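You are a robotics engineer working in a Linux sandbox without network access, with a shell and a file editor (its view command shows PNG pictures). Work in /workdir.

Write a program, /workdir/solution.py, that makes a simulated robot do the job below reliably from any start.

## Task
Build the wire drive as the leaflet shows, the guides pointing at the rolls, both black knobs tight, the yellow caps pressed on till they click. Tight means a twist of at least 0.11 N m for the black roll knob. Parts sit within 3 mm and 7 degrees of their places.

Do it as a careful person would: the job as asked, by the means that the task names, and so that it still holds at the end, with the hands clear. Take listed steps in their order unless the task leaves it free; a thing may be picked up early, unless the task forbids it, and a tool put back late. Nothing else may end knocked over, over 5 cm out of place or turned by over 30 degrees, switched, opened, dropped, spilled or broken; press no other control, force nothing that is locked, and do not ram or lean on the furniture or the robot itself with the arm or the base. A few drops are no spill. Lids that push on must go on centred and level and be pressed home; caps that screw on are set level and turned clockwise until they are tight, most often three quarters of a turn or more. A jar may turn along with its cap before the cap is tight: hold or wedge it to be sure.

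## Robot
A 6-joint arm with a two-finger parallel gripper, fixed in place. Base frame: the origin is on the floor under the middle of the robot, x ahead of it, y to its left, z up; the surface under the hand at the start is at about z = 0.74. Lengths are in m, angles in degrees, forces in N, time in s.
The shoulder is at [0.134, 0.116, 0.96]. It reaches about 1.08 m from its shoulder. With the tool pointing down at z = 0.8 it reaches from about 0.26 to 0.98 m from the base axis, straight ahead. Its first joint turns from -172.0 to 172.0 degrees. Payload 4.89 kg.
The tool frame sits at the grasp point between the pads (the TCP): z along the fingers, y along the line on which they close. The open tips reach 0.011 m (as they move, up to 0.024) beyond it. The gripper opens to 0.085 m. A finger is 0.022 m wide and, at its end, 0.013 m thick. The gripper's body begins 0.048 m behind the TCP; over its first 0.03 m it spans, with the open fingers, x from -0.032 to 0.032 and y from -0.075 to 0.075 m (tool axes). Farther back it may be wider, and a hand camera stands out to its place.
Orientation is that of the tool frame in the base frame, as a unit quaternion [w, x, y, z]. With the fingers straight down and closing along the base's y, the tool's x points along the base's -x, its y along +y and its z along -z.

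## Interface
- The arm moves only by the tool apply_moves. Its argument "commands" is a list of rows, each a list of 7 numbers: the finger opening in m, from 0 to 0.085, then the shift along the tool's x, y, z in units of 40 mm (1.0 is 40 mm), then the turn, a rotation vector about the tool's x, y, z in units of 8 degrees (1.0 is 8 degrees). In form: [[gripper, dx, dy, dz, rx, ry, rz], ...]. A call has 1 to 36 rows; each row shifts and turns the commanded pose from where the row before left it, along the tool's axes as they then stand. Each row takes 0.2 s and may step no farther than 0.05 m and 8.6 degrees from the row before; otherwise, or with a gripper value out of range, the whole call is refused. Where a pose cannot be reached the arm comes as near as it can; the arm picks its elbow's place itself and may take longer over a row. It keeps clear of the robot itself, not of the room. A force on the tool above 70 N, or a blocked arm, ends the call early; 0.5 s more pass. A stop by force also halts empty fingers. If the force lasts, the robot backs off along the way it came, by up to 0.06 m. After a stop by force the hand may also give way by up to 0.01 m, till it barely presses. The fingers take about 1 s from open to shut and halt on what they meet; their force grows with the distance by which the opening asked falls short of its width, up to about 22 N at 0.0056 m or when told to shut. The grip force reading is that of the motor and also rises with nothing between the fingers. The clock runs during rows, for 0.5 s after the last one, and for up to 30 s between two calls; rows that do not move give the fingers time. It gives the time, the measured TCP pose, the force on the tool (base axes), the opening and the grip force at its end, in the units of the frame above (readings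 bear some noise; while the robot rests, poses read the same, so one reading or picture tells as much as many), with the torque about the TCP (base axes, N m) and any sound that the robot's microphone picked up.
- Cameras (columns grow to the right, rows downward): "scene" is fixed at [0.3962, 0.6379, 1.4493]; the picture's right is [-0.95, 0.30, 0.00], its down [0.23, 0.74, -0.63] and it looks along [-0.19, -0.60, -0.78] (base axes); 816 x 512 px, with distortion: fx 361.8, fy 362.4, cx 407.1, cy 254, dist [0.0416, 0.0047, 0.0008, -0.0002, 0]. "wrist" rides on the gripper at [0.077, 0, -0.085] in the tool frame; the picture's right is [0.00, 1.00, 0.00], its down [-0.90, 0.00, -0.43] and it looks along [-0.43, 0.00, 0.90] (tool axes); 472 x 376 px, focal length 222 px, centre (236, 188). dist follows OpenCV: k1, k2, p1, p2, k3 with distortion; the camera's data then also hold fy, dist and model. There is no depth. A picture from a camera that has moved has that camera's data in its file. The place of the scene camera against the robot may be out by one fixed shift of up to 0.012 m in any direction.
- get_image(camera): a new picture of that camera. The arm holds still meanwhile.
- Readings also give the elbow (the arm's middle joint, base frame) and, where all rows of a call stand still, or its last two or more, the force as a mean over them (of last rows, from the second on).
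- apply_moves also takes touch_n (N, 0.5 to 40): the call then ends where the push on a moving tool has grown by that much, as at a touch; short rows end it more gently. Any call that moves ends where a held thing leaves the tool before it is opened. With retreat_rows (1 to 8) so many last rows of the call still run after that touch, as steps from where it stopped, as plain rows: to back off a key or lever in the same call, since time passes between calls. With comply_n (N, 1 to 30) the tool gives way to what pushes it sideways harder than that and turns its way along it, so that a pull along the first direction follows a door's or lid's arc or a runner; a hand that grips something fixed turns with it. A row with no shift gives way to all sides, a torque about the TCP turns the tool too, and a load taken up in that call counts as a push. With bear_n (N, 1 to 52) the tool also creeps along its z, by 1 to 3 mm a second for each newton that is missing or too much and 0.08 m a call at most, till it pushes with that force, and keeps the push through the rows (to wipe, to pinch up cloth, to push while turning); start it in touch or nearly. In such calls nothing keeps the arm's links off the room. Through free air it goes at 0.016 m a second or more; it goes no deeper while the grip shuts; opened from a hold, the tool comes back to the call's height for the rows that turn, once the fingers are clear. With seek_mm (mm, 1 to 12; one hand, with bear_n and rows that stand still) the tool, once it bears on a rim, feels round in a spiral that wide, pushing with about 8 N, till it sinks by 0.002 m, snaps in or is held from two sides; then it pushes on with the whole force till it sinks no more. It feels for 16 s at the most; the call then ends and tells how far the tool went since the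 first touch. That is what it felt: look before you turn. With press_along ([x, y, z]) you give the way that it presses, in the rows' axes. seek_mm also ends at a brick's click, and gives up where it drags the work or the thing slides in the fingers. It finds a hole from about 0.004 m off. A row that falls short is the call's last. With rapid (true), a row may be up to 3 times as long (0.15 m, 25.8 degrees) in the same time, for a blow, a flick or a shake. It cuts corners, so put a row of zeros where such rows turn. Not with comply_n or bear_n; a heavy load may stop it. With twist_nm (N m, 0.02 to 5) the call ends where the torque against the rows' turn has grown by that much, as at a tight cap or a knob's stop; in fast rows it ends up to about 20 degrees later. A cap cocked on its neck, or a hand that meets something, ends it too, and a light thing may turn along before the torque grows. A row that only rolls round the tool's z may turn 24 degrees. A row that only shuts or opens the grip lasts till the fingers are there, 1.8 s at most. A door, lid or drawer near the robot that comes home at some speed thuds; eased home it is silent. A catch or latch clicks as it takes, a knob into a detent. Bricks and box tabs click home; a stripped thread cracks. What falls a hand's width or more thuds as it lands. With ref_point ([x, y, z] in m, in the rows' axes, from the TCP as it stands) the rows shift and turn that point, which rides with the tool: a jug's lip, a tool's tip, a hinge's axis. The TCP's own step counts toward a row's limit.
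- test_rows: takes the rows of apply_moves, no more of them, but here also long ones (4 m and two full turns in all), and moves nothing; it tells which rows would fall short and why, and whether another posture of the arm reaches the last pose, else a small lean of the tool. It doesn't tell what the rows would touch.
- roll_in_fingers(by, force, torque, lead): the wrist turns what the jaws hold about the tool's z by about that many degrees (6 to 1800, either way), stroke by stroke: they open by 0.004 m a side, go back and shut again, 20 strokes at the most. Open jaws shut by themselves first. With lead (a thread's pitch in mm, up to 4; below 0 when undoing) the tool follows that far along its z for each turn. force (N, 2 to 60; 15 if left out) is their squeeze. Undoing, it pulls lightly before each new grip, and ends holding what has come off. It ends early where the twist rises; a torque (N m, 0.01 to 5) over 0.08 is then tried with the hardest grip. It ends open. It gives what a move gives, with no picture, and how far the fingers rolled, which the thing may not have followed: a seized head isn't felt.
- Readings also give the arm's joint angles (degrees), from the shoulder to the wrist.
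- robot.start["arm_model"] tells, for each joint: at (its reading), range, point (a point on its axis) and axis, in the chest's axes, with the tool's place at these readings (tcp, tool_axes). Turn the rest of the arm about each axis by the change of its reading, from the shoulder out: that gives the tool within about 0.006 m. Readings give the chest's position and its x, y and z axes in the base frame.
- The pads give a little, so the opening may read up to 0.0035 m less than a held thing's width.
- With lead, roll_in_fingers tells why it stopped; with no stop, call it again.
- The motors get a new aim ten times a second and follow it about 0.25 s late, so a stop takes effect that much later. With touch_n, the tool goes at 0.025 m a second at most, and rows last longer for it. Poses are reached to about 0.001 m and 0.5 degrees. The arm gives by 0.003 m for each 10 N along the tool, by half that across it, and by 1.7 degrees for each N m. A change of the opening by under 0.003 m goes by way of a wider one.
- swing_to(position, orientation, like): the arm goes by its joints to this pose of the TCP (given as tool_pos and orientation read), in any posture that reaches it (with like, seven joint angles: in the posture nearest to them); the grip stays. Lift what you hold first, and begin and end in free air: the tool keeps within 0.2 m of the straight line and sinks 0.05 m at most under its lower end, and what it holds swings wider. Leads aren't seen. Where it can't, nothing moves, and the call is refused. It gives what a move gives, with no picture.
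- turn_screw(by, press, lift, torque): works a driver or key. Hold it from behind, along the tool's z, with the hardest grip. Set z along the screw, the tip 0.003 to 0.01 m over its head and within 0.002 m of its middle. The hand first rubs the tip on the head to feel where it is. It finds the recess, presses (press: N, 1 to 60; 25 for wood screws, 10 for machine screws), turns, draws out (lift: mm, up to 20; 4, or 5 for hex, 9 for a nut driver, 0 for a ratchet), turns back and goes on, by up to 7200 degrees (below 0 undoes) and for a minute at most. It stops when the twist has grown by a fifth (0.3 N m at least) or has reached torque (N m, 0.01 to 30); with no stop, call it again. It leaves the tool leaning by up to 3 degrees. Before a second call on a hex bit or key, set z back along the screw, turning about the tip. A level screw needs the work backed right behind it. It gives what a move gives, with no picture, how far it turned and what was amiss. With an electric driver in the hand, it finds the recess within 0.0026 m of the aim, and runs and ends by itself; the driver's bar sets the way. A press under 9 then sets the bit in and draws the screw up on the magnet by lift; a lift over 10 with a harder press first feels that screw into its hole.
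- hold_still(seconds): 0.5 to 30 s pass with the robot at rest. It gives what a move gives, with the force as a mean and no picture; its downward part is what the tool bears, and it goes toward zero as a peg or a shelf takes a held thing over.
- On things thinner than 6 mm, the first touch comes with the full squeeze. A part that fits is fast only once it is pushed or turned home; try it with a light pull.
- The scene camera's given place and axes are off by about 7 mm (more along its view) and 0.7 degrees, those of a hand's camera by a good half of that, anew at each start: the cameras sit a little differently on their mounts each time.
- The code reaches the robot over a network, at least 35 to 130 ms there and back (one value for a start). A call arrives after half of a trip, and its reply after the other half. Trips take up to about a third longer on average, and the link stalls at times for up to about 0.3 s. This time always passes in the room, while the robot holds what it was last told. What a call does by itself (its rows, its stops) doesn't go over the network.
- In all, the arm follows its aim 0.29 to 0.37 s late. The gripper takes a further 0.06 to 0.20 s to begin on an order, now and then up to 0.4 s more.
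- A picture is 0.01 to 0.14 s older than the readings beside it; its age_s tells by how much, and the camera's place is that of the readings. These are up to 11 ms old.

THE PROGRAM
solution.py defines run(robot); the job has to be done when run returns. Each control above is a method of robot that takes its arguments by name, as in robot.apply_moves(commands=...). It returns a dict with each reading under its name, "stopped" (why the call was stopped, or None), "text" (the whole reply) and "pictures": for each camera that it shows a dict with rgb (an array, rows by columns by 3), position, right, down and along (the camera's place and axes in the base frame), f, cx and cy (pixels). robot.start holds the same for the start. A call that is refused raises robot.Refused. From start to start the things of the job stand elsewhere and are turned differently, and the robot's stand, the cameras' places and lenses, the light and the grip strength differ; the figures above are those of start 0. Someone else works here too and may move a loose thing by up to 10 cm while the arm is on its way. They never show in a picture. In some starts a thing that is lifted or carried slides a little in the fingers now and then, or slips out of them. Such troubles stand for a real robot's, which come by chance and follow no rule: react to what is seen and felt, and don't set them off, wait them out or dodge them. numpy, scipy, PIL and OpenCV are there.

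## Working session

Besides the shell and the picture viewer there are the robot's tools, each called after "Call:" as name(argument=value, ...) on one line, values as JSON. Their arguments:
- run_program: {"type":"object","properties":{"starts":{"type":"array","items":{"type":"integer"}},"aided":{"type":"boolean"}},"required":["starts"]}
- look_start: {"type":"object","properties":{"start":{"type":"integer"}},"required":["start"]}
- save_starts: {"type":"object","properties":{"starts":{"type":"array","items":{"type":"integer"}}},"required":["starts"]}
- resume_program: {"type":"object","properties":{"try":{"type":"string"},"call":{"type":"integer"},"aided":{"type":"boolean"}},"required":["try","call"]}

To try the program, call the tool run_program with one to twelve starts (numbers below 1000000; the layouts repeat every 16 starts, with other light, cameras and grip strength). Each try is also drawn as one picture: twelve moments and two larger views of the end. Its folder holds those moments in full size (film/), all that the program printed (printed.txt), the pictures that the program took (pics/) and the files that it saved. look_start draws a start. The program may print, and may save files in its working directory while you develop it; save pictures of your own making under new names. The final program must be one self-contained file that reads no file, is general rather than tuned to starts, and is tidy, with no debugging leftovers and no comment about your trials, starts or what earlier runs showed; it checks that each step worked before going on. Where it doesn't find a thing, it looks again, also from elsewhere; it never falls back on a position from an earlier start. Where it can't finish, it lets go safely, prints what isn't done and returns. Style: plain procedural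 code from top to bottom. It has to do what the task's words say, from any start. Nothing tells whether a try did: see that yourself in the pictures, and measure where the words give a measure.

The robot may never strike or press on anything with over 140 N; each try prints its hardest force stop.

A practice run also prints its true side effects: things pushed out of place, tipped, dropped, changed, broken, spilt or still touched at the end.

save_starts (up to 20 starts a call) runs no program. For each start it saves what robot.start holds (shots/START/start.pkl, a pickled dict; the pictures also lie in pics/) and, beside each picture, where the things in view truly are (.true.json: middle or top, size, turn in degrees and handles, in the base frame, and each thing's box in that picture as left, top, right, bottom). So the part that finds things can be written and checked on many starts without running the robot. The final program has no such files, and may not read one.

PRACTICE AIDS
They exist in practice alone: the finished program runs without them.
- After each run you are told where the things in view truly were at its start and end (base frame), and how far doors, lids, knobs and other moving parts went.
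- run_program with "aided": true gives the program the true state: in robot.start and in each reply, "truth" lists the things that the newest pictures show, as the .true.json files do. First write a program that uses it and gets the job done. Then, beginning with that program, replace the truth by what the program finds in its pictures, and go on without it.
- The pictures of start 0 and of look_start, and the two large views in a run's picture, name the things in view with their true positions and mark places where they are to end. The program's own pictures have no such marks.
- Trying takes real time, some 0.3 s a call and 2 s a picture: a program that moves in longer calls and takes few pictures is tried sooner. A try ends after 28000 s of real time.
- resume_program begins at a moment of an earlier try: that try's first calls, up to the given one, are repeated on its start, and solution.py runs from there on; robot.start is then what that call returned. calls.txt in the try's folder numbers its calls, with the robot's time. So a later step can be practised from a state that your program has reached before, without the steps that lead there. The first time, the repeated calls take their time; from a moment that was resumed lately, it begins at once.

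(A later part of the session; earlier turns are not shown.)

```bash
cd /workdir; cat src/10_shapes.py src/30_see.py src/40_drive.py
```

```text
# ---------------------------------------------------------------- shapes, each made of convex solids

def prism(outline, z0, z1):
    return np.array([[x, y, z] for z in (z0, z1) for x, y in outline], float)


def box(x0, x1, y0, y1, z0, z1):
    return prism([(x0, y0), (x1, y0), (x1, y1), (x0, y1)], z0, z1)


def post(x, y, *rings):
    """An upright solid of revolution through rings of (height, radius)."""
    turns = np.arange(32) * np.pi / 16
    return np.array([[x + r * np.cos(a), y + r * np.sin(a), z] for z, r in rings for a in turns])


def bore(x, y, z, radius):
    """The mouth of a hole, as a thin disc."""
    return post(x, y, (z - 0.3, radius), (z + 0.02, radius))


def rod(*rings):
    """A solid of revolution about x."""
    return post(0, 0, *rings)[:, [2, 0, 1]]


def cradle(start, end, floor, top):
    """A U-shaped rest along x."""
    wall = prism([(10.3, 0), (5.4, 0), (5.4, top - 3), (7, top), (10.3, top)], start, end)[:, [2, 0, 1]]
    return [box(start, end, -10.2, 10.2, 0, floor), wall, wall * [1, -1, 1]]


def make_shape(*pieces):
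    """Edges and face planes of pieces of (material, corners)."""
    ends, normals, planes = [], [], []
    solids = [corners / 1000 for _, corners in pieces]
    for solid in solids:
        hull = ConvexHull(solid)
        for a, (face, neighbours) in enumerate(zip(hull.simplices, hull.neighbors)):
            for k, b in enumerate(neighbours):
                if a < b and hull.equations[a, :3] @ hull.equations[b, :3] < 0.9999:
                    ends.append(solid[np.delete(face, k)])
                    normals.append(hull.equations[[a, b], :3])
        planes.append(np.unique(hull.equations.round(6), axis=0))
    normals = np.array(normals)
    corners = np.vstack(solids)
    return SimpleNamespace(materials=[material for material, _ in pieces], solids=solids, planes=planes,
                           corners=corners, splits=np.cumsum([len(solid) for solid in solids])[:-1],
                           middle=(corners.min(0) + corners.max(0)) / 2, middles=[solid.mean(0) for solid in solids],
                           ends=np.array(ends), normals=normals, sharp=(normals[:, 0] * normals[:, 1]).sum(1) < 0.8)


def drive_shape():
    middle = [box(-110.4, 110.4, -47.8, 115, -7, 0), post(0, -21.2, (0, 3.85), (20.3, 3.85), (21.3, 2.9)),
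              box(-11.2, 11.2, 26.1, 28.8, 0, 6.6), box(-5.2, 5.2, 8.2, 10.9, 0, 6.6)]
    half = [box(4.4, 89.5, 48.3, 75.3, 0, 9.7), box(8.5, 11.2, 15.4, 26.1, 0, 6.6),
            post(32, 0, (0, 4.8), (21.9, 4.8)), post(32, 0, (21.9, 2.7), (29.6, 2.7), (30.3, 2)),
            post(16, 64.2, (9.7, 3.9), (33.9, 3.9), (34.8, 3))]
    half += [solid + [0, 18.5, 0] for solid in cradle(76.2, 95.9, 10.5, 18.5)]
    half += [solid[:, [1, 0, 2]] + [70, 0, 0] for solid in cradle(84.7, 107.5, 12.6, 21.2)]
    return make_shape(*[("steel", solid) for solid in middle + half + [solid * [-1, 1, 1] for solid in half]])


def guide_shape(material):
    return make_shape((material, rod((-28, 6.8), (-12.4, 6.8))), (material, rod((-12.4, 4.6), (8.4, 4.6))),
                      (material, rod((8.4, 6.8), (17, 6.8), (28, 1.9))))


def arm_shape(material, side):
    tab = [(7.9, -12.9), (30.1, -12.9), (21, -36.6), (11.2, -36.6), (7.9, -30)]
    pieces = [(material, post(0, 0, (0, 9.7), (15.5, 9.7))), ("steel", post(16, -29.7, (0.4, 14.2), (12, 14.2))),
              (material, box(7.9, 71.6, -12.9, 1.6, 0, 15.5)), (material, prism(tab, 13, 15.5)),
              ("hole", bore(0, 0, 15.5, 4.3)), ("steel", post(16, -29.7, (15.5, 4.3), (18, 4.3)))]
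    return make_shape(*[(name, solid * [side, 1, 1]) for name, solid in pieces])


DRIVE = drive_shape()
DRIVE_HEIGHT = 0.072  # of its plate over the bench
STAND = make_shape(("blue", box(-76, 76, -61, 114, -72, -62)), ("steel", box(-54, 54, -42, 100, -62, -7)),
                   ("black", rod((-149, 26.5), (-54, 26.5)) + [0, 18, -38]))
SHAPES = {
    "block": make_shape(("brass", box(-8, 8, -6.9, 6.9, 0, 29)), ("black", post(0, 0, (29, 3.8), (31.8, 3.8)))),
    "pinion": make_shape(("brass", post(0, 0, (0, 14), (10, 14))), ("brass", post(0, 0, (10, 8), (20.4, 8))),
                         ("hole", bore(0, 0, 20.4, 4.4))),
    "gear": make_shape(("black", post(0, 0, (0, 24.8), (9, 24.8))), ("black", post(0, 0, (9, 9), (21, 9))),
                       ("steel", bore(0, 0, 21, 8.95)), ("hole", bore(0, 0, 21.02, 5.3))),
    "roll": make_shape(("steel", post(0, 0, (0, 18.3), (11.5, 18.3))), ("hole", bore(0, 0, 11.5, 9.5))),
    "blue guide": guide_shape("blue"),
    "brass guide": guide_shape("brass"),
    "knob": make_shape(("black", post(0, 0, (0, 11.7), (8, 11.7))), ("black", post(0, 0, (8, 12.4), (17.3, 12.4)))),
    "red arm": arm_shape("red", -1),
    "green arm": arm_shape("green", 1),
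    "tensioner": make_shape(("orange", rod((-28, 7.3), (-13.5, 7.3))), ("steel", rod((-13.5, 5), (10.8, 5))),
                            ("steel", rod((10.8, 7), (19.2, 7))), ("steel", rod((19.2, 3.3), (27.5, 3.3)))),
    "cap": make_shape(("yellow", post(0, 0, (0, 8), (11.5, 8)))),
    "dog hole": make_shape(("black", post(0, 0, (0, 9.5), (0.3, 9.5)))),
}
RODS = ("blue guide", "brass guide", "tensioner")
ARMS = ("red arm", "green arm")
PROUD = {"knob": 0.0066, "cap": 0.002}  # how high these rest over their seats till they are screwed or pressed home


def tip_depth(opening):
    """How far the fingertips reach beyond the TCP; their links swing them outward as they shut."""
    return np.sqrt(0.0575 ** 2 - (opening / 2 - 0.0057) ** 2) - 0.033


def hand_solids(opening):
    """The pads, links and palm of the gripper in the tool's frame."""
    y, z = 500 * opening, 1000 * tip_depth(opening)
    sides = [(11, [(y, z), (y + 8, z), (y + 8, z - 38), (y, z - 38)]),
             (14, [(y + 6, z - 17), (y + 13, z - 17), (y + 33, z - 48), (y + 30, z - 58), (y + 1, z - 46)]),
             (20, [(y + 1, z - 40), (y + 14, z - 40), (y + 14, z - 52), (20, -80), (6, -75)]),
             (14, [(y + 33, z - 48), (y + 18, z - 52), (45, -90), (70, -90), (66, -62)])]
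    finger = [prism(outline, -width, width)[:, [2, 0, 1]] for width, outline in sides]
    palm = [box(-21, 21, -22, 22, -80, -62), box(-38, 38, -42, 42, -100, -76)]
    return [solid / 1000 for solid in finger + [solid * [1, -1, 1] for solid in finger] + palm]


# ---------------------------------------------------------------- pictures and shapes in them

MOUNT = nudge(0.077, 0, -0.085, ry=-25.45 * DEG) @ nudge(rz=np.pi / 2)
TONES = np.float32([[1 / 3, 1, 0], [1 / 3, -1, -1], [1 / 3, 0, 1]])  # brightness, redness and blueness from log RGB
BURNT = 247


def camera_pose(shot):
    axes = np.column_stack([shot["right"], shot["down"], shot["along"]])
    return pose(Rotation.from_matrix(axes).as_matrix(), shot["position"])


def project(picture, frame, points):
    """The pixels of points whose frame is given in the camera's."""
    seen = carry(frame, points)
    flat = seen[:, :2] / np.maximum(seen[:, 2:], 0.005)
    return flat * (1 + picture.bulge * (flat ** 2).sum(1, keepdims=True)) * picture.focal + picture.centre


def paint(canvas, pixels, value):
    outline = cv2.convexHull(np.clip(pixels * 16, -1e6, 1e6).round().astype(np.int32))
    cv2.fillConvexPoly(canvas, outline, value, shift=4)


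def disc(radius):
    return cv2.getStructuringElement(cv2.MORPH_ELLIPSE, (2 * radius + 1, 2 * radius + 1))


def silhouette(picture, frame, solids, margin=0):
    """The pixels that solids take up, with a margin."""
    area = np.zeros(picture.covered.shape, np.uint8)
    for solid in solids:
        paint(area, project(picture, frame, solid), 1)
    return cv2.dilate(area, disc(margin)) > 0


def make_picture(shot):
    rgb = np.asarray(shot["rgb"], np.float32)
    return SimpleNamespace(rgb=rgb, given=camera_pose(shot), focal=shot["f"], bulge=shot.get("dist", [0])[0],
                           centre=np.array([shot["cx"], shot["cy"]]) - 0.5, covered=np.zeros(rgb.shape[:2], bool),
                           depth=np.full(rgb.shape[:2], np.inf), before=None)


def wrist_picture(job, shot, opening):
    """A picture with the pose of the tool that took it and the pixels that the hand covers."""
    picture = make_picture(shot)
    picture.tool = picture.given @ inv(MOUNT)
    picture.camera, picture.wood = picture.given @ job.mount, job.wood
    picture.covered = silhouette(picture, inv(MOUNT @ job.mount), hand_solids(opening), 2 if job.views else 11)
    return picture


def snap(job):
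    """Takes a wrist picture. The camera's pose is the finer reading, so the tool's readings are tied to it."""
    picture = wrist_picture(job, job.robot.get_image(camera="wrist")["pictures"]["wrist"], job.reply["opening"])
    change = picture.tool[:3, 3] - job.at[:3, 3]
    job.bias = job.bias + change
    job.at, job.aim = nudge(*change) @ job.at, nudge(*change) @ job.aim
    return picture


def view_pose(job, target, heading, distance, slant=0.0, tilt=0.0):
    """The tool's pose with the camera at this distance from the target, looking at it slant off the vertical."""
    ray = [np.sin(slant) * np.cos(heading), np.sin(slant) * np.sin(heading), -np.cos(slant)]
    tool = tool_pose(target - distance * np.array(ray), heading, tilt) @ nudge(*-MOUNT[:3, 3])
    return raised(tool, job.bench + 0.145)


def look_at(job, target, heading, distance, slant=0.0, tilt=0.0):
    """Takes a picture of the target, from farther inward and more aslant if the wanted pose is out of reach."""
    outward = np.arctan2(target[1], target[0] - SHOULDER[0])
    views = [view_pose(job, target, heading, distance, slant, tilt)]
    views += [view_pose(job, target, outward, distance, a * DEG, max(a - 10, 0) * DEG) for a in range(10, 55, 5)]
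    travel(job, next((view for view in views if reachable(view)), drawn_in(views[-1])))
    return snap(job)


def in_view(picture, pixels, depths=None):
    """Which pixels are in the picture and not covered; with depths, also not behind what is known to stand there."""
    rows, columns = picture.covered.shape
    inside = ((pixels >= 3) & (pixels < [columns - 4, rows - 4])).all(1)
    x, y = pixels[inside].round().astype(int).T
    inside[inside] = ~picture.covered[y, x] & (depths is None or depths[inside] < picture.depth[y, x] + 0.0015)
    return inside


def behind(shape, points, eye):
    """Which points the shape hides from the eye."""
    hidden = np.zeros(len(points), bool)
    rays = eye - points
    for planes in shape.planes:
        gap = points @ planes[:, :3].T + planes[:, 3] + 5e-5
        rate = rays @ planes[:, :3].T
        crossing = -gap / np.where(np.abs(rate) < 1e-12, 1e-12, rate)
        hidden |= np.where(rate >= 0, crossing, 1).min(1) > np.maximum(np.where(rate < 0, crossing, 0).max(1), 0)
    return hidden


def outline(picture, shape, frame):
    """Points on the shape's visible edges, with their pixels and the edges' normals in the picture."""
    eye = inv(frame)[:3, 3]
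    facing = np.einsum("ijk,ik->ij", shape.normals, eye - shape.ends[:, 0]) > 0
    ends = shape.ends[(facing[:, 0] != facing[:, 1]) | (shape.sharp & facing[:, 0])]
    lengths = norm(ends[:, 1] - ends[:, 0], axis=1)
    marks = np.cumsum(lengths)
    spots = np.arange(0, marks[-1], max(marks[-1] / 1500, norm(eye) / picture.focal))
    edge = np.searchsorted(marks, spots)
    along = (ends[edge, 1] - ends[edge, 0]) / lengths[edge, None]
    points = ends[edge, 0] + along * (marks[edge] - spots)[:, None]
    pixels = project(picture, frame, points)
    tangents = (project(picture, frame, points + 1e-5 * along) - pixels) * norm(eye) / picture.focal / 1e-5
    keep = in_view(picture, pixels, carry(frame, points)[:, 2]) & (norm(tangents, axis=1) > 0.3)
    keep[keep] = ~behind(shape, points[keep], eye)
    normals = tangents[keep, ::-1] * [1, -1]
    return points[keep], pixels[keep], normals / norm(normals, axis=1, keepdims=True)


def sample(image, pixels):
    return cv2.remap(image, pixels.astype(np.float32), None, cv2.INTER_CUBIC, borderMode=cv2.BORDER_REPLICATE)


def best_shift(picture, pixels, normals, reach):
    """The shift in the picture that lays an outline on the most contrast."""
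    steps = np.arange(-reach, reach + 1)
    shifts = np.stack(np.meshgrid(steps, steps), -1).reshape(-1, 2)
    few = slice(None, None, len(pixels) // 400 + 1)
    spots, across = pixels[few, None] + shifts, 0.8 * normals[few, None]
    contrast = norm(sample(picture.rgb, spots + across) - sample(picture.rgb, spots - across), axis=2)
    return shifts[(contrast / (contrast + 30)).mean(0).argmax()]


def nearest_edges(picture, pixels, normals, spread):
    """For each pixel, the offset along its normal to the likeliest edge, and how clear that edge is (0 to 1)."""
    steps = np.arange(-np.ceil(2.5 * spread) - 1, np.ceil(2.5 * spread) + 1.1, 0.5)
    lines = pixels[:, None] + steps[:, None] * normals[:, None]
    aside = 0.8 * normals[:, None, ::-1] * [1, -1]
    profile = (sample(picture.rgb, lines - aside) + sample(picture.rgb, lines) + sample(picture.rgb, lines + aside)) / 3
    slope = norm(profile[:, 2:] - profile[:, :-2], axis=2)
    left, middle, right = slope[:, :-2], slope[:, 1:-1], slope[:, 2:]
    peaks = (middle > left) & (middle >= right) & (middle > 4)
    offsets = steps[2:-2] + 0.25 * peaks * (left - right) / np.minimum(left - 2 * middle + right, -1e-6)
    clarity = peaks * middle / (middle + 25)
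    best = np.arange(len(pixels)), (clarity * np.exp(-0.3 * (offsets / spread) ** 2)).argmax(1)
    return offsets[best], clarity[best]


def fit_edges(shape, pictures, frame_in, spreads, reach=0, first=None):
    """Finds the numbers x, each about as small as its spread, for which frame_in(picture, x) lays the shape's
    edges on those of the pictures. Returns them and the support, the share of the outline that is found."""
    spreads = np.array(spreads, float)
    x = np.zeros(len(spreads)) if first is None else np.array(first, float)
    support = 0.0
    for spread in (2, 1.5, 1, 0.7, 0.6, 0.5):
        slopes, gaps, clarities = [], [], []
        for picture in pictures:
            points, pixels, normals = outline(picture, shape, frame_in(picture, x))
            if len(points) < 10:
                continue
            shift = best_shift(picture, pixels, normals, reach) if reach else np.zeros(2)
            offsets, clarity = nearest_edges(picture, pixels + shift, normals, spread)
            moved = [project(picture, frame_in(picture, x + 1e-6 * unit), points) for unit in np.eye(len(x))]
            slopes.append(((np.array(moved) - pixels) * normals).sum(2).T * spreads / 1e-6)
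            gaps.append(offsets + normals @ shift)
            clarities.append(clarity)
        if not slopes:
            return x, 0.0
        slopes, gaps, clarity = np.vstack(slopes), np.concatenate(gaps), np.concatenate(clarities)
        misses = np.zeros(len(gaps)) if reach else gaps
        for _ in range(6):
            weighted = slopes.T * clarity / (1 + 1.7 * (misses / spread) ** 2) ** 2
            change = np.linalg.solve(weighted @ slopes + np.eye(len(x)), weighted @ gaps - x / spreads)
            misses = gaps - slopes @ change
        x, reach = x + change * spreads, 0
        support = np.mean(clarity * (np.abs(misses) < 0.7))
    return x, support


# ---------------------------------------------------------------- finding the drive

PLATE_MIDDLE = np.array([0, 0.0336, 0])


def plate_guesses(picture, height, middle, span, cell):
    """Poses of the drive where the picture shows a grey rectangle of its plate's size amid wood, best first."""
    steps = np.arange(-span, span, cell)
    grid = np.stack(np.meshgrid(middle[0] + steps, middle[1] + steps, [height]), -1)[:, :, 0]
    frame = inv(picture.given)
    pixels = project(picture, frame, grid.reshape(-1, 3))
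    seen = (in_view(picture, pixels) & (carry(frame, grid.reshape(-1, 3))[:, 2] > 0.05)).reshape(grid.shape[:2])
    rgb = np.maximum(sample(picture.rgb, np.clip(pixels, -9, 9999).reshape(*grid.shape[:2], 2)), 0) + 8
    warmth = np.log(rgb[..., 0] / rgb[..., 2])
    in_reach = np.abs(norm(grid[..., :2], axis=2) - 0.68) < 0.33
    warmth = np.clip(warmth - np.percentile(warmth[seen & in_reach], 70), -0.45, 0.1)
    layers = np.dstack([seen, seen * warmth, seen * warmth ** 2, seen * np.log(rgb[..., 1])]).astype(np.float32)
    x, y = np.meshgrid(*2 * [np.arange(-round(0.17 / cell), round(0.17 / cell) + 1) * cell])
    scores, yaws = [], np.arange(0, 180, 4) * DEG
    for yaw in yaws:
        outside = np.maximum(np.abs(x * np.cos(yaw) + y * np.sin(yaw)) - 0.110,
                             np.abs(y * np.cos(yaw) - x * np.sin(yaw)) - 0.081)
        means = []
        for zone in (outside < 0, (outside < 0) & (outside > -0.015), (outside > 0) & (outside < 0.015)):
            sums = cv2.filter2D(layers, -1, np.float32(zone / zone.sum()), borderType=cv2.BORDER_CONSTANT)
            means.append(np.moveaxis(sums / np.maximum(sums[..., :1], 0.6), 2, 0))
        plate, rim, around = means
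        unevenness = np.sqrt(np.maximum(plate[2] - plate[1] ** 2, 0))
        odd_brightness = np.maximum(np.abs(plate[3] - around[3] + 0.25) - 0.35, 0)
        score = around[1] - rim[1] - unevenness - odd_brightness
        scores.append(np.where(np.minimum(plate[0], around[0]) > 0.999, score, -1))
    scores = np.array(scores) - ~in_reach
    guesses = []
    while len(guesses) < 3 and scores.max() > 0.03:
        k, row, column = np.unravel_index(scores.argmax(), scores.shape)
        centre = grid[row, column]
        yaw = yaws[k] + np.pi * (centre[1] * np.cos(yaws[k]) < centre[0] * np.sin(yaws[k]))
        guesses.append(nudge(*centre, rz=yaw) @ nudge(*-PLATE_MIDDLE))
        scores[:, norm(grid - centre, axis=2) < 0.15] = -1
    return guesses


def relit(rgb, wood):
    """The tones of pixels. A channel that is burnt out is given the value that it would have on this wood."""
    logs, tint = np.log(rgb + 10), np.float32([wood[1], 0, wood[2]])
    return np.where(rgb > BURNT, (logs - tint).max(-1, keepdims=True) + tint, logs) @ TONES


def wood_tones(drive, picture):
    """The tones of the bench beside the drive, in this light. If it is all burnt out, its tint is that of beech."""
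    spots = lattice(np.r_[-0.4:-0.16:0.003, 0.16:0.4:0.003], np.r_[-0.08:0.24:0.003], -DRIVE_HEIGHT)
    pixels = project(picture, inv(picture.given) @ drive, spots)
    x, y = pixels[in_view(picture, pixels)].round().astype(int).T
    rgb = picture.rgb[y, x]
    telling = rgb[(rgb.max(1) <= BURNT) & (rgb.max(1) > 0.8 * np.median(rgb.max(1)))]
    tint = np.median(np.vstack([np.log(telling + 10) @ TONES] + 600 * [[0, 0.12, -0.21]]), axis=0)
    return np.float32([np.median(relit(rgb, tint)[:, 0]), *tint[1:]])


def measure_drive(job, guess):
    """Fits the drive's pose and the camera's mounting together, to views from several sides."""
    centre = carry(guess, PLATE_MIDDLE)
    picture = look_at(job, centre, yaw_of(guess) + np.pi / 2, 0.3, 8 * DEG)
    guesses = plate_guesses(picture, centre[2], centre, 0.3, 0.003)
    if not guesses:
        return False
    drive, pictures, x = guesses[0], [picture], None

    def frame_in(picture, x):
        return inv(picture.given @ nudge(*x[4:])) @ drive @ nudge(*x[:3], rz=x[3])

    spreads = [0.01, 0.01, 0.005, 0.05, 0.003, 0.003, 0.006, 0.008, 0.008, 0.008]
    x, support = fit_edges(DRIVE, pictures, frame_in, spreads, reach=8)
    x, support = fit_edges(DRIVE, pictures, frame_in, spreads, first=x)
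    if support < 0.25:
        return False
    for turn, distance, slant, tilt in [(0, 0.18, 38, 24), (90, 0.18, 15, 0), (90, 0.18, 38, 24), (0, 0.17, -4, -22),
                                        (-90, 0.18, 15, 0), (-90, 0.18, 38, 24)]:
        heading = yaw_of(drive) + (90 + turn) * DEG
        pictures.append(look_at(job, carry(drive, [0, 0.025, 0]), heading, distance, slant * DEG, tilt * DEG))
        x, support = fit_edges(DRIVE, pictures, frame_in, spreads, reach=9, first=x)
    x, support = fit_edges(DRIVE, pictures, frame_in, spreads, first=x)
    if support < 0.25:
        return False
    job.drive, job.mount, job.views = drive @ nudge(*x[:3], rz=x[3]), nudge(*x[4:]), pictures[1:]
    job.bench, job.wood = job.drive[2, 3] - DRIVE_HEIGHT, wood_tones(job.drive, picture)
    return True


def find_drive(job):
    """Tries what the scene camera suggests, then searches round the robot with the wrist camera."""
    height = job.bench + DRIVE_HEIGHT
    scene = make_picture(job.robot.start["pictures"]["scene"])
    if any(measure_drive(job, guess) for guess in plate_guesses(scene, height, [0, 0], 1.15, 0.006)):
        return
    first = np.arctan2(*job.robot.start["tool_pos"][1::-1])
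    for turn in (0, 35, -35, 70, -70, 105, -105):
        azimuth = np.clip(first + turn * DEG, -130 * DEG, 140 * DEG)
        centre = np.array([0.68 * np.cos(azimuth), 0.68 * np.sin(azimuth), height])
        picture = look_at(job, centre, azimuth, 0.42, 15 * DEG)
        if any(measure_drive(job, guess) for guess in plate_guesses(picture, height, centre, 0.6, 0.005)):
            return
    raise RuntimeError("the drive was not found")


def start_job(robot):
    job = SimpleNamespace(robot=robot, bias=np.zeros(3), grip=OPEN, mount=np.eye(4), views=[], wood=None, bench=0.74,
                          loose=[], fitted=[], held=None, stray=None, lost=set(), misses=[], failed=[],
                          clicked=False, setbacks=0)
    take_reading(job, robot.start)
    job.aim = job.at
    return job
```

```bash
cd /workdir; cat src/50_parts.py src/55_anyhow.py; cat hooks/drop.py hooks/log.py hooks/truth.py
```

```text
# ---------------------------------------------------------------- finding the parts

# Each material's shades: their share, then the means and spreads of their three tones, all in hundredths.
SHADES = {
    "wood": [(88, -2, 0, 0, 10, 2, 3), (3, 15, -4, 3, 15, 3, 4), (9, -30, 1, -1, 20, 3, 4)],
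    "steel": [(10, -50, 2, -1, 18, 5, 6), (20, -21, -5, 8, 18, 4, 4), (50, 24, -9, 14, 22, 4, 5),
              (20, 50, 0, 1, 20, 3, 4)],
    "black": [(24, -114, 0, 2, 45, 5, 8), (76, -78, -8, 14, 32, 4, 5)],
    "brass": [(28, -91, 20, -62, 25, 6, 18), (31, -58, 11, -43, 20, 5, 13), (21, -17, 4, -35, 22, 4, 12),
              (20, 16, -4, -15, 22, 5, 13)],
    "blue": [(100, -32, -45, 60, 28, 12, 14)],
    "red": [(23, -94, 76, -2, 28, 20, 8), (77, -28, 62, 9, 16, 18, 5)],
    "green": [(49, -60, -76, -33, 35, 17, 8), (51, -18, -56, -20, 14, 12, 6)],
    "orange": [(32, -44, 45, -47, 30, 8, 13), (68, -12, 29, -29, 17, 11, 11)],
    "yellow": [(28, -55, 8, -76, 22, 4, 19), (39, 0, -1, -43, 16, 4, 17), (33, 1, 3, -69, 14, 3, 13)],
}
# The ways that each part can lie: the turn (degrees about x and y) from upright, and the range of yaws that differ.
RESTS = {
    "block": [(0, 0, 180), (0, 90, 360), (90, 0, 360)],
    "pinion": [(0, 0, 1), (0, 180, 1), (0, 90, 360), (0, 120, 360)],
    "gear": [(0, 0, 1), (0, 180, 1), (0, 90, 360), (0, 142, 360)],
    "roll": [(0, 0, 1), (0, 90, 180)],
    "knob": [(0, 0, 1), (0, 90, 180)],
    "cap": [(0, 0, 1), (0, 90, 180)],
    "red arm": [(0, 0, 360), (180, 0, 360), (-90, 0, 360)],
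    "green arm": [(0, 0, 360), (180, 0, 360), (-90, 0, 360)],
    "blue guide": [(0, 0, 360)], "brass guide": [(0, 0, 360)], "tensioner": [(0, 0, 360)],
    "dog hole": [(0, 0, 1)],
}
BORDER = 120


def tones_of(picture):
    """Each pixel's brightness, redness and blueness against those of the wood round about."""
    rgb = cv2.GaussianBlur(picture.rgb, (0, 0), 0.6)
    tones = np.log(rgb + 10) @ TONES
    wood = (np.abs(tones - picture.wood) < [0.7, 0.1, 0.14]).all(2) & ~picture.covered & (rgb <= BURNT).all(2)
    usual = np.median(np.vstack([tones[wood][::7], picture.wood]), axis=0).astype(np.float32)
    tones = relit(rgb, usual)
    for leeway in ([0.7, 0.07, 0.1], [0.4, 0.05, 0.07]):
        wood = (np.abs(tones - usual) < leeway).all(2) & ~picture.covered
        sums = np.dstack([tones * wood[..., None], wood]).astype(np.float32)
        overall = sums.mean((0, 1)) + np.float32([*picture.wood, 1]) / 1000
        sums = cv2.blur(cv2.blur(sums, (61, 61)), (61, 61)) + 0.01 * overall
        usual = sums[..., :3] / sums[..., 3:]
    return tones - usual


def edge_field(image, faint):
    """Each pixel's edge as a complex number: the strength (0 to 1) at twice the angle of its normal."""
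    slope = (cv2.Sobel(image, cv2.CV_32F, 1, 0) + 1j * cv2.Sobel(image, cv2.CV_32F, 0, 1)).reshape(*image.shape[:2], -1)
    return (slope ** 2).sum(2) / ((np.abs(slope) ** 2).sum(2) + faint ** 2)


def evidence_in(picture):
    """Padded maps of how much more (up to 1) or less (down to -1) each pixel looks like a material than like wood,
    of the edges, and of what is seen."""
    tones, likelihoods = 100 * tones_of(picture), {}
    for material, shades in SHADES.items():
        likelihoods[material] = sum(
            shade[0] / shade[4:].prod() * (1 + (tones - shade[1:4]) ** 2 @ shade[4:] ** -2 / 12) ** -7.5
            for shade in np.float32(shades))
    floor = 0.05 * sum(likelihoods.values()) + 1e-8
    wood = likelihoods.pop("wood") + floor
    maps = {material: np.log((likelihood + floor) / wood) / 3 for material, likelihood in likelihoods.items()}
    maps["any"] = np.max(list(maps.values()), axis=0)
    maps["steel"] = np.maximum(maps["steel"], -0.35)  # it mirrors the wood
    edges = edge_field(cv2.GaussianBlur(picture.rgb, (0, 0), 0.6), 90)
    maps.update(across=edges.real, aslant=edges.imag, seen=1)
    return {key: np.pad(np.float32(value * ~picture.covered), BORDER) for key, value in maps.items()}


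def cover(picture, things):
    """Marks the pixels that these things take up."""
    for thing in things:
        picture.covered |= silhouette(picture, inv(picture.camera) @ thing.frame, thing.shape.solids, 2)


def pixel_grid(picture):
    return np.moveaxis(np.indices(picture.covered.shape)[::-1], 0, -1)


def at_height(picture, pixels, height):
    """The points at this height that pixels show."""
    flat = (pixels - picture.centre) / picture.focal
    rays = flat @ picture.camera[:3, :2].T + picture.camera[:3, 2]
    return picture.camera[:3, 3] + rays * (height - picture.camera[2, 3]) / np.minimum(rays[..., 2:], -0.05)


def stencil(picture, shape, frame):
    """A small map of which material shows where, counted from 1, and the place of its corner in the padded maps."""
    pixels = project(picture, inv(picture.camera) @ frame, shape.corners) + BORDER
    corner = np.floor(pixels.min(0)).astype(int) - 5
    labels = np.zeros(np.minimum(np.ceil(pixels.max(0)).astype(int) - corner + 6, 400)[::-1], np.uint8)
    pieces = np.split(pixels - corner, shape.splits)
    toward = picture.camera[:3, 3] - frame[:3, 3]
    for k in np.argsort(carry(frame, shape.middles) @ (toward / norm(toward) + 2 * UP)):
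        paint(labels, pieces[k], shape.materials.index(shape.materials[k]) + 1)
    return labels, corner


def match(picture, evidence, name, frame, reach):
    """Shifts a part over the bench by up to reach pixels, to where its colours and edges fit best, and rates it."""
    shape = SHAPES[name]
    part = SimpleNamespace(name=name, shape=shape, frame=frame, score=-np.inf, seen=0, fill=0, clutter=1)
    labels, corner = stencil(picture, shape, frame)
    (x0, y0), (x1, y1) = corner - reach, corner + labels.shape[::-1] + reach
    if min(x0, y0) < 0 or y1 > evidence["seen"].shape[0] or x1 > evidence["seen"].shape[1]:
        return part
    middle = carry(inv(picture.camera), middle_of(part))
    edges = edge_field(labels, 0.1) * 0.0018 * picture.focal / middle[2]
    wanted = {key: labels == shape.materials.index(key) + 1 for key in shape.materials if key != "hole"}
    wanted.update(across=edges.real, aslant=edges.imag)
    scores = cv2.matchTemplate(np.dstack([evidence[key][y0:y1, x0:x1] for key in wanted]),
                               np.dstack(list(wanted.values())).astype(np.float32), cv2.TM_CCORR)
    _, part.score, _, (x, y) = cv2.minMaxLoc(scores)
    window = np.s_[y0 + y:y0 + y + labels.shape[0], x0 + x:x0 + x + labels.shape[1]]
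    inside, seen = np.uint8(labels > 0), evidence["seen"][window]
    rim = cv2.dilate(inside, disc(5)) - cv2.dilate(inside, disc(2))
    part.seen = (seen * inside).sum() / inside.sum()
    part.fill = part.score / ((seen * (inside + np.abs(edges))).sum() + 1)
    part.clutter = (rim * (evidence["any"][window] > 0.4)).sum() / ((seen * rim).sum() + 1)
    pixel = project(picture, np.eye(4), middle[None])[0] + [x - reach, y - reach]
    part.frame = nudge(*at_height(picture, pixel, middle_of(part)[2]) - middle_of(part)) @ frame
    return part


def middle_of(part):
    return carry(part.frame, part.shape.middle)


def lying(name, rest, yaw, point):
    """The frame of a part that lies in this way with its middle over a point."""
    frame = nudge(rz=yaw) @ nudge(rx=rest[0] * DEG, ry=rest[1] * DEG)
    corners = carry(frame, SHAPES[name].corners)
    return nudge(*point - [*(corners.max(0) + corners.min(0))[:2] / 2, corners[:, 2].min()]) @ frame


def sharpen(picture, part):
    """Refines a resting part's place by its edges."""
    first = part.frame

    def frame_for(x):
        return nudge(*first[:3, 3] + [x[0], x[1], 0], rz=x[2]) @ pose(first[:3, :3], 0)

    x, part.support = fit_edges(part.shape, [picture], lambda _, x: inv(picture.camera) @ frame_for(x),
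                                [0.002, 0.002, 0.1])
    part.frame = frame_for(x)


def best_lying(job, picture, evidence, name, rest, centre, reach):
    """The best match of a part that lies in this way round a pixel, over all yaws."""
    def trial(yaw):
        frame = lying(name, rest, yaw * DEG, at_height(picture, centre, job.bench))
        pixels = project(picture, inv(picture.camera) @ frame, SHAPES[name].corners)
        wanted, now = at_height(picture, np.array([centre, (pixels.min(0) + pixels.max(0)) / 2]), job.bench + 0.009)
        return match(picture, evidence, name, nudge(*wanted - now) @ frame, reach)

    def retrial(part, turn):
        middle = middle_of(part)
        return match(picture, evidence, name, nudge(*middle, rz=turn * DEG) @ nudge(*-middle) @ part.frame, 4)

    trials = sorted(map(trial, range(0, rest[2], 20)), key=lambda part: -part.score)[:2]
    trials = [retrial(part, turn) for part in trials for turn in ((0, -7, 7) if rest[2] > 1 else (0,))]
    best = max(trials, key=lambda part: part.score)
    best.upright = rest[:2] == (0, 0)
    return best


def identify(job, picture, evidence, blob):
    """The part that best explains a blob of pixels. Parts stand upright, unless one of their kind was lost."""
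    rows, columns = np.nonzero(blob)
    centre = np.array([columns.min() + columns.max(), rows.min() + rows.max()]) / 2
    middle = at_height(picture, centre, job.bench + 0.009)
    scale = picture.focal / carry(inv(picture.camera), middle)[2]
    within = {key: value[rows + BORDER, columns + BORDER] for key, value in evidence.items()}
    found = []
    for name, rests in RESTS.items():
        size, likeness = np.ptp(SHAPES[name].corners, axis=0) * scale, within[SHAPES[name].materials[0]]
        share = ((likeness > 0.4) & (likeness > within["any"] - 0.25)).sum() / size[:2].prod()
        if (0.06 < share or name == "roll") and 0.25 < len(rows) / size[:2].prod() < 9:
            reach = int(np.clip(abs(max(np.ptp(rows), np.ptp(columns)) - size.max()) / 2, 0.005 * scale, 36)) + 2
            found += [best_lying(job, picture, evidence, name, rest, centre, reach)
                      for rest in (rests if name in job.lost else rests[:1])]
    return max(found, key=lambda part: part.score * (1 if part.upright else 0.92), default=None)


def in_work_area(job, points):
    """Which points lie on the bench round the drive, short of the leaflet that stands behind it."""
    u, v, _ = np.moveaxis(carry(inv(job.drive), points), -1, 0)
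    return (np.abs(u) < 0.68) & (-0.22 < v) & (v < np.where(np.abs(u) < 0.25, 0.335, 0.39))


def find_parts(job, picture, near=None, radius=np.inf):
    """The parts that the picture shows on the bench, or on so much of it."""
    cover(picture, fixtures(job))
    evidence, inner = evidence_in(picture), np.s_[BORDER:-BORDER, BORDER:-BORDER]
    foreign = (evidence["any"] > 0.4) | (np.hypot(evidence["across"], evidence["aslant"]) > 0.5)
    foreign = cv2.morphologyEx(np.uint8(foreign), cv2.MORPH_CLOSE, disc(3))[inner]
    foreign = cv2.morphologyEx(foreign, cv2.MORPH_OPEN, disc(1)) * cv2.erode(np.uint8(~picture.covered), disc(2))
    points = at_height(picture, pixel_grid(picture), job.bench + 0.009)
    grain = carry(inv(picture.camera), points)[..., 2] / picture.focal
    thickness = cv2.distanceTransform(foreign, cv2.DIST_L2, 3) * grain
    foreign[cv2.distanceTransform(np.uint8(thickness < 0.036), cv2.DIST_L2, 3) * grain < 0.042] = 0
    untried = in_work_area(job, points) & (grain < 0.0023)
    if near is not None:
        untried &= norm(points - near, axis=2) < radius
    parts = []
    while (seeds := thickness * foreign * untried).max() > 0.0052:
        seed = np.unravel_index(seeds.argmax(), seeds.shape)
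        span = norm(points - points[seed], axis=2)
        blobs = cv2.connectedComponents(foreign * (span < 0.075))[1]
        part = identify(job, picture, evidence, blobs == blobs[seed])
        new = part and all(norm(middle_of(part) - middle_of(other)) > 0.012 for other in parts)
        if new and part.fill > 0.2 and part.clutter < 0.35 and in_work_area(job, middle_of(part)):
            sharpen(picture, part)
            part.grain = grain[seed]
            parts.append(part)
            foreign[silhouette(picture, inv(picture.camera) @ part.frame, part.shape.solids, 4)] = 0
            untried &= span > 0.008
        else:
            untried &= (span > 0.04) | (blobs != blobs[seed])
    return parts


# ---------------------------------------------------------------- finding a part that has fallen and lies anyhow

CELL = 0.002


def backdrop(picture, things):
    """Notes in the picture how far off these things are at each pixel, and returns the material that shows there."""
    rays = np.dstack([(pixel_grid(picture) - picture.centre) / picture.focal, np.ones(picture.covered.shape)])
    picture.depth, stuff = np.full(picture.covered.shape, np.inf), np.full(picture.covered.shape, "wood", object)
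    for thing in things:
        frame = inv(picture.camera) @ thing.frame
        for material, solid, planes in zip(thing.shape.materials, thing.shape.solids, thing.shape.planes):
            area, faces = silhouette(picture, frame, [solid]), planes @ inv(frame)
            faces, depth = faces[faces[:, 3] > 0], np.full(area.shape, np.inf)
            depth[area] = (faces[:, 3] / np.maximum(-rays[area] @ faces[:, :3].T, 1e-6)).max(1, initial=0)
            stuff[depth < picture.depth] = material
            picture.depth = np.minimum(picture.depth, depth)
    return stuff


def novelty(job, old, new):
    """How far each pixel differs from an old picture of the bare drive: 1, or 0.3 where a shadow may be the cause."""
    points = at_height(new, pixel_grid(new), job.drive[2, 3] + 0.01)
    pixels = project(old, inv(old.given @ job.mount), points.reshape(-1, 3))
    before = sample(old.rgb, pixels.reshape(*points.shape[:2], 2))
    before, now = (np.log(cv2.GaussianBlur(np.maximum(rgb, 0), (0, 0), 0.8) + 40) for rgb in (before, new.rgb))
    lighter, darker = (now - cv2.dilate(before, disc(1))).max(2), (cv2.erode(before, disc(1)) - now).max(2)
    tinted = norm((now - before) @ TONES[:, 1:], axis=2) > 0.06
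    return np.where((lighter > 0.09) | (darker > 0.4) | tinted & (darker > 0), 1, 0.3 * (darker > 0.09))


def pixel_votes(job, picture, materials):
    """For each material, how far each pixel shows it where something else was to be expected (-1 to 1)."""
    evidence = {key: value[BORDER:-BORDER, BORDER:-BORDER] for key, value in evidence_in(picture).items()}
    like = {key: evidence[key] > np.maximum(evidence["any"] - 0.3, -0.4) for key in SHADES if key != "wood"}
    like.update(wood=evidence["any"] < 0.2, hole=True)
    backdrop(picture, fixtures(job)[:1])
    bare = picture.depth
    stuff = backdrop(picture, fixtures(job) + job.loose)
    novel = 1.0 - np.any([(cv2.dilate(np.uint8(stuff == key), disc(1)) > 0) & like[key] for key in like], axis=0)
    if picture.before:
        novel = np.where(np.isfinite(bare) & (bare == picture.depth), novelty(job, picture.before, picture), novel)
    return np.array([np.where(like[key], 1.3 * novel - 0.3, novel - 1) for key in materials])


def room_votes(job, pictures, materials, room):
< truncated lines 272-273 >
...np.indices(room.counts).reshape(3, -1).T
    votes, counts = np.zeros((len(materials), len(cells)), np.float32), np.zeros(len(cells))
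    for picture in pictures:
        maps, frame = pixel_votes(job, picture, materials), inv(picture.camera) @ room.frame
        pixels = project(picture, frame, cells)
        seen = in_view(picture, pixels, carry(frame, cells)[:, 2])
        x, y = pixels[seen].round().astype(int).T
        counts += seen
        votes[:, seen] += maps[:, y, x]
    votes = np.where(counts > 0, votes / np.maximum(counts, 3), -1)
    return gaussian_filter(votes.reshape(-1, *room.counts), (0, 0.7, 0.7, 0.7))


@cache
def probes(name):
    """Points just under the skin of a part, from its middle, with their materials."""
    shape, chance = SHAPES[name], np.random.default_rng(0)
    points = chance.uniform(shape.corners.min(0), shape.corners.max(0), (4000, 3))
    depths = np.array([-(points @ planes[:, :3].T + planes[:, 3]).max(1) for planes in shape.planes])
    solid = (depths.max(0) > 0.0007) & (depths.max(0) < 0.003)
    if name == "roll":
        solid &= norm(points[:, :2], axis=1) > 0.0105
    return points[solid][:150] - shape.middle, np.array(shape.materials)[depths.argmax(0)[solid][:150]]


def likely_poses(votes, materials, name):
    """Climbs from many random poses to those where the part gathers most votes. Returns distinct ones, best first."""
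    (points, stuff), chance, count = probes(name), np.random.default_rng(0), 500
    layers, counts = [materials.index(material) for material in stuff], np.array(votes.shape[1:])
    blurred = gaussian_filter(votes[layers[::10]].mean(0), 2).ravel()
    middles = CELL * np.column_stack(np.unravel_index(chance.choice(np.argsort(-blurred)[:2500], count), counts))
    turns, scores = Rotation.random(count, chance).as_matrix(), np.full(count, -np.inf)
    for spread in np.geomspace(1, 0.06, 160):
        new_turns = Rotation.from_rotvec(chance.normal(0, 0.5 * spread, (count, 3))).as_matrix() @ turns
        new_middles = middles + chance.normal(0, 0.005 * spread, (count, 3))
        cells = ((points @ new_turns.transpose(0, 2, 1) + new_middles[:, None]) / CELL).round().astype(int)
        x, y, z = np.clip(cells, 0, counts - 1).transpose(2, 0, 1)
        new_scores = np.where(((cells >= 0) & (cells < counts)).all(2), votes[layers, x, y, z], -1).mean(1)
        better = new_scores > scores
        turns[better], middles[better], scores[better] = new_turns[better], new_middles[better], new_scores[better]
    found = []
    for k in np.argsort(-scores):
        frame = pose(turns[k], middles[k]) @ nudge(*-SHAPES[name].middle)
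        if len(found) < 10 and all(mismatch(name, frame, other) > 0.004 for _, other in found):
            found.append((scores[k], frame))
    return found


@cache
def symmetries(name):
    """The turns that leave a part looking as it did."""
    if name in RODS:
        return np.array([nudge(rx=turn * DEG) for turn in range(0, 360, 3)])
    turns = [nudge(rz=turn * DEG) for turn in range(0, 360, max(RESTS[name][0][2], 3))]
    return np.array(turns + [turned_over(name) @ turn for turn in turns if name == "roll"])


def turned_over(name):
    return nudge(z=2 * SHAPES[name].middle[2], rx=np.pi)


def mismatch(name, a, b):
    """How far the points of a part lie apart in two poses, at the most."""
    points = skin(name)[::25]
    offsets = np.c_[points, np.ones(len(points))] @ (a @ symmetries(name) - b).transpose(0, 2, 1)
    return norm(offsets, axis=2).max(1).min()


def fit_pose(pictures, name, guess):
    """Refines a part's pose by its edges. Returns the support and the pose."""
    shape, x = SHAPES[name], None

    def frame_for(x):
        return guess @ nudge(*shape.middle) @ nudge(*x) @ nudge(*-shape.middle)

    for _ in range(2):
        x, support = fit_edges(shape, pictures, lambda picture, x: inv(picture.camera) @ frame_for(x),
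                               3 * [0.001] + 3 * [0.06], first=x)
    return support, frame_for(x)


def hole_on_top(pictures, name, frame):
    """Whether the ends of a knob or cap show that its hole is where this frame has its top."""
    turns, proof = np.arange(12) * np.pi / 6, 0
    for picture, (height, side) in product(pictures, ((2 * SHAPES[name].middle[2], 1), (0, -1))):
        end = inv(picture.camera) @ frame @ nudge(z=height)
        facing = side * inv(end)[2, 3] / norm(end[:3, 3])
        points = np.vstack([radius * np.c_[np.cos(turns), np.sin(turns), 0 * turns] for radius in (0.0012, 0.0058)])
        pixels = project(picture, end, points)
        if facing > 0.3 and in_view(picture, pixels, carry(end, points)[:, 2]).all():
            core, ring = np.median(sample(picture.rgb, pixels.reshape(2, -1, 2)).mean(2), axis=1) + 5
            proof += side * facing * np.clip(np.log(ring / core) - 0.15, -0.15, 0.15)
    return proof > 0


def fallen_part(job, pictures, name, room, hint=None):
    """The part of this kind that the pictures show in a room of cells, resting on something, if there is one."""
    materials, found = sorted(set(probes(name)[1])), []
    guesses = [(score, room.frame @ frame) for score, frame in
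               likely_poses(room_votes(job, pictures, materials, room), materials, name)]
    for score, guess in guesses + ([(guesses[0][0], hint)] if hint is not None else []):
        support, frame = fit_pose(pictures, name, guess)
        points = carry(frame, skin(name)[::3])
        if abs(gap(points, fixtures(job) + job.loose, points[:, 2].min() - job.bench)) < 0.004:
            found.append((support + 0.5 * score, support, score, frame))
    _, support, score, frame = max(found, key=lambda each: each[0], default=(0, 0, 0, np.eye(4)))
    if support < 0.2 or support + score < 0.6:
        return None
    if name in PROUD and hole_on_top(pictures, name, frame):
        frame = frame @ turned_over(name)
    frame = max(frame @ symmetries(name), key=lambda frame: frame[2, 2])
    part = SimpleNamespace(name=name, shape=SHAPES[name], frame=frame, support=support, seen=1, fill=0.6, grain=0.001)
    flat = nudge(*middle_of(part)[:2], job.bench - part.shape.corners[:, 2].min(), rz=yaw_of(frame))
    flat = flat @ nudge(*-part.shape.middle[:2])
    part.upright = mismatch(name, frame, flat) < 0.003
    part.frame = flat if part.upright else frame
    return part


def view_drive(job):
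    """Pictures of the drive from the places where it was first measured."""
    job.grip, pictures = OPEN, []
    for old in job.views:
        travel(job, old.tool)
        pictures.append(snap(job))
        pictures[-1].before = old
    return pictures


def search_drive(job, name):
    room = SimpleNamespace(frame=job.drive @ nudge(-0.134, -0.072, -0.006), counts=(135, 106, 38))
    return fallen_part(job, view_drive(job), name, room)


# practice only: lets parts fall on purpose to try the recovery
_bring, _step, _fit = bring_over, do_step, fit_part
DROP = SimpleNamespace(rng=None, due=False)
def bring_over(job, part, seat, entry):
    if DROP.due:
        DROP.due, r = False, DROP.rng
        spot = [r.uniform(-.1, .1), r.uniform(-.03, .09), 0] if r.random() < .4 else carry(inv(job.drive), job.at[:3, 3] + r.uniform(0, .6) * (seat[:3, 3] - job.at[:3, 3])) * [1, 1, 0]
        t = drawn_in(tool_pose(carry(job.drive, spot) + UP * r.uniform(.07, .083), heading_of(job.at), r.uniform(-.15, .15)))
        travel(job, t); job.grip = part.width + .012
        send(job, [nudge(*r.normal(0, .008, 2)) @ t], rest=3); set_grip(job, 0)
        say('  DROPPED', part.name, (np.array(spot[:2]) * 1000).round())
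        raise RuntimeError('test drop')
    _bring(job, part, seat, entry)
def fit_part(job, *a):
    if job.setbacks > 7: raise RuntimeError('cut')
    return _fit(job, *a)
def do_step(job, name, seat, entry):
    if DROP.rng is None: DROP.rng = np.random.default_rng(int(job.robot.start['pictures']['wrist']['rgb'].sum()))
    DROP.due = DROP.rng.random() < P_DROP.get(name, .35)
    if name == 'roll' and sum(p.name == 'gear' for p in job.fitted) < 2 or name == 'cap' and sum(p.name in ARMS for p in job.fitted) < 2: return
    if job.reply['clock'] > 2800: return
    try: _step(job, name, seat, entry)
    except RuntimeError as e:
        say('GAVE UP', name, e); job.stray = None
        if job.held: job.held = None; set_grip(job, OPEN)
P_DROP = dict(cap=.7, knob=.6, block=.3, **{'red arm': .6, 'green arm': .6})
SEARCH = SEARCH[:11]
def print(*a, file=None, **k):
    if file: file.write(' '.join(map(str, a)) + '\n'); file.flush()
STEPS = [s for i, s in enumerate(STEPS) if i != 9]
import sys, traceback
EV, ST = [], SimpleNamespace(job=None, truth=None, n=0, f=None)
def say(*a):
    print(f"{ST.job.reply['clock'] if ST.job else 0:6.1f} #{ST.n}", *a, file=ST.f, flush=True)
def uv(p): return (carry(inv(ST.job.drive), p) * 1000).round()
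def true_near(name, point):
    c = [t for t in ST.truth or [] if NAMES.get(t['name']) == name]
    return min(c, key=lambda t: norm(np.array(t['centre']) - point)) if c else None
def versus(name, frame):
    t = true_near(name, carry(frame, SHAPES[name].middle))
    if t is None: return ''
    f = true_part(t).frame; per = RESTS[name][0][2]
    dy = 0 if per == 1 else ((yaw_of(f) - yaw_of(frame)) / DEG + per / 2) % per - per / 2
    d = np.array(t['centre']) - carry(frame, SHAPES[name].middle)
    return f"true-est(tool) {(ST.job.at[:3, :3].T @ d * 1000).round(1)} dyaw {dy:.0f} " + ' '.join(f"{k}={t[k]}" for k in t if k not in ('name', 'centre', 'yaw', 'size', 'box', 'foot_top_z', 'boxes', 'handles'))
class Proxy:
    def __init__(s, r): s.r = r; s.start = r.start; s.Refused = r.Refused
    def __getattr__(s, k):
        def call(**kw):
            r = getattr(s.r, k)(**kw); ST.n += 1
            if k == 'get_image':
                ST.truth = r.get('truth'); j = ST.job; tags = [f.name for f in traceback.extract_stack()[-8:-1] if f.name not in ('inner', 'snap')]
                EV.append(dict(n=ST.n, tags=tags, truth=ST.truth, at=j.at, opening=j.reply['opening'], held=j.held and (j.held.name, j.held.hold, j.held.width), fitted=[(p.name, p.frame) for p in j.fitted]))
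            else:
                extra = [l for l in r['text'].split('\n') if not l.startswith(('clock', 'tool_pos', 'joint', 'elbow', 'chest', 'orientation', 'contact_force', 'truth', 'grasp', 'opening', 'wrist_t', 'mean f'))]
                if extra: say('     ', k, {a: b for a, b in kw.items() if a != 'commands'}, 'uv', uv(np.array(r['tool_pos'])) if hasattr(ST.job, 'drive') else '', 'op', r['opening'], 'F', r['contact_force'], ' | '.join(extra)[:230])
            return r
        return call
def watch(name, after):
    f = globals()[name]
    def inner(*a, **k):
        try: r = f(*a, **k)
        except (RuntimeError, LookupError) as e:
            if not hasattr(e, 'said'): say('!!', name, e, getattr(a[1], 'width', '') if len(a) > 1 and name == 'grasp' else ''); e.said = 1
            raise
        try: after(r, *a)
        except Exception as e: say('LOGERR', name, repr(e))
        return r
    globals()[name] = inner
def sight(p): return p and f"{p.name}{'' if p.upright else '*'} {uv(middle_of(p))[:2]} f{p.fill:.2f} s{p.support:.2f} c{getattr(p,'clutter',0):.2f} v{p.seen:.2f} q{quality(ST.job, p):.1f}"
def dump(): pickle.dump(dict(ev=EV, drive=getattr(ST.job, 'drive', None), mount=ST.job.mount), open('ev.pkl', 'wb'))
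watch('start_job', lambda r, robot: setattr(ST, 'job', r))
watch('find_drive', lambda r, job: say('drive', job.drive[:3, 3].round(4), round(yaw_of(job.drive) / DEG, 2)))
watch('survey', lambda r, job, *v: say('survey', v, len(job.loose), sorted(p.name for p in job.loose) if v == SURVEY[-1] else ''))
watch('inspect', lambda r, job, p, side: say('inspect', sight(p), '->', sight(r), versus(r.name, r.frame) if r else ''))
watch('choose_grip', lambda g, job, p: say('  grip', 'final' if g.final else 'FETCH', f"lean{np.arccos(np.clip(p.frame[2, 2], -1, 1)) / DEG:.0f} t{tilt_of(g.tool) / DEG:.0f} w{g.width * 1000:.0f} o{g.opening * 1000:.0f} m{g.merit * 1000:.0f}"))
watch('follow', lambda r, job, p: say('  follow', r, versus(p.name, p.frame)))
watch('measure_hold', lambda r, job, p: say(f"  hold slid {r[0] * 1000:.1f} turned {r[1] / DEG:.1f} s{p.support:.2f} op{job.reply['opening'] * 1000:.1f}", versus(p.name, job.at @ p.hold)))
watch('lower_into', lambda r, job, p, seat, e: say('  lowered', six(inv(seat) @ job.at @ p.hold)))
watch('check_seat', lambda r, job, p, seat, pics: (say('  SEAT' if len(pics) == 1 else '  FINAL', p.name, r, f"s{p.support:.2f} mm{mismatch(p.name, p.frame, seat) * 1000:.1f}", six(inv(seat) @ p.frame)[[0, 1, 2, 5]], versus(p.name, seat)), EV[-1].update(seat=(p.name, seat))))
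watch('start_thread', lambda r, job, p, seat, e: say('  thread', six(inv(seat) @ job.at @ p.hold)[:3]))
watch('do_step', lambda r, job, *a: (say('DONE', a[0], f"cpu {time.process_time():.0f}"), dump()))
watch('put_down', lambda r, job, p: say('  put down', uv(middle_of(p))))
watch('lay_in', lambda r, job, p, seat, e: say('  laid', six(inv(seat) @ job.at @ p.hold)))
def stray_note(r, job, pics, name, room, hint=None):
    s, sc, f = (r.support, 0, r.frame) if r else (0, 0, np.eye(4))
    say('  STRAY' if len(pics) == 6 else '  EXAM', name, bool(r), r and r.upright, uv(carry(f, SHAPES[name].middle)), f's{s:.2f} sc{sc:.2f} lean{np.arccos(np.clip(f[2, 2], -1, 1)) / DEG:.0f}', versus(name, f) if r else '')
    EV[-1].update(stray=name, count=len(pics), room=room, hint=hint, loose=[(p.name, p.frame) for p in job.loose]); dump()
watch('fallen_part', stray_note)
for _n in ('bring_over', 'pick_up', 'grasp', 'tighten', 'press_home', 'take_part', 'fit_part', 'locate', 'straighten', 'free_hand', 'clear_drive'): watch(_n, lambda *a: None)
_run = run
def run(robot):
    np.set_printoptions(suppress=True, linewidth=200); cv2.setNumThreads(1)
    ST.f = open('log.txt', 'w')
    try: _run(Proxy(robot))
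    except Exception: say('!! CRASH', traceback.format_exc()[-900:]); sys.stdout.write('CRASH\n')
    finally: dump(); ST.f.close()
import pickle, time
NAMES = {"small pinion": "pinion", "guide block": "block", "blue inlet guide": "blue guide", "brass outlet guide": "brass guide", "large gear": "gear", "feed roll": "roll", "red pressure arm": "red arm", "green pressure arm": "green arm", "orange tensioner": "tensioner", "black roll knob": "knob", "yellow pivot cap": "cap"}
def true_part(t):
    name = NAMES[t['name']]; c = np.array(t['centre'], float); yaw = t['yaw'] * DEG
    if 'guide' in name or name == 'tensioner': f = nudge(*c, rz=yaw + np.pi)
    elif 'arm' in name: f = nudge(*c, rz=yaw) @ nudge(-0.0307 if name[0] == 'g' else 0.0307, 0.0177, -0.0093)
    else: f = nudge(*c, rz=yaw) @ nudge(z=-t['size'][2] / 2)
    return SimpleNamespace(name=name, shape=SHAPES[name], frame=f, tilt=t.get('tilt', 0), upright=True)
def true_parts(truth): return [true_part(t) for t in truth or [] if t['name'] in NAMES]
def six(f): return np.r_[f[:3, 3] * 1000, Rotation.from_matrix(f[:3, :3]).as_rotvec() / DEG].round(1)
```

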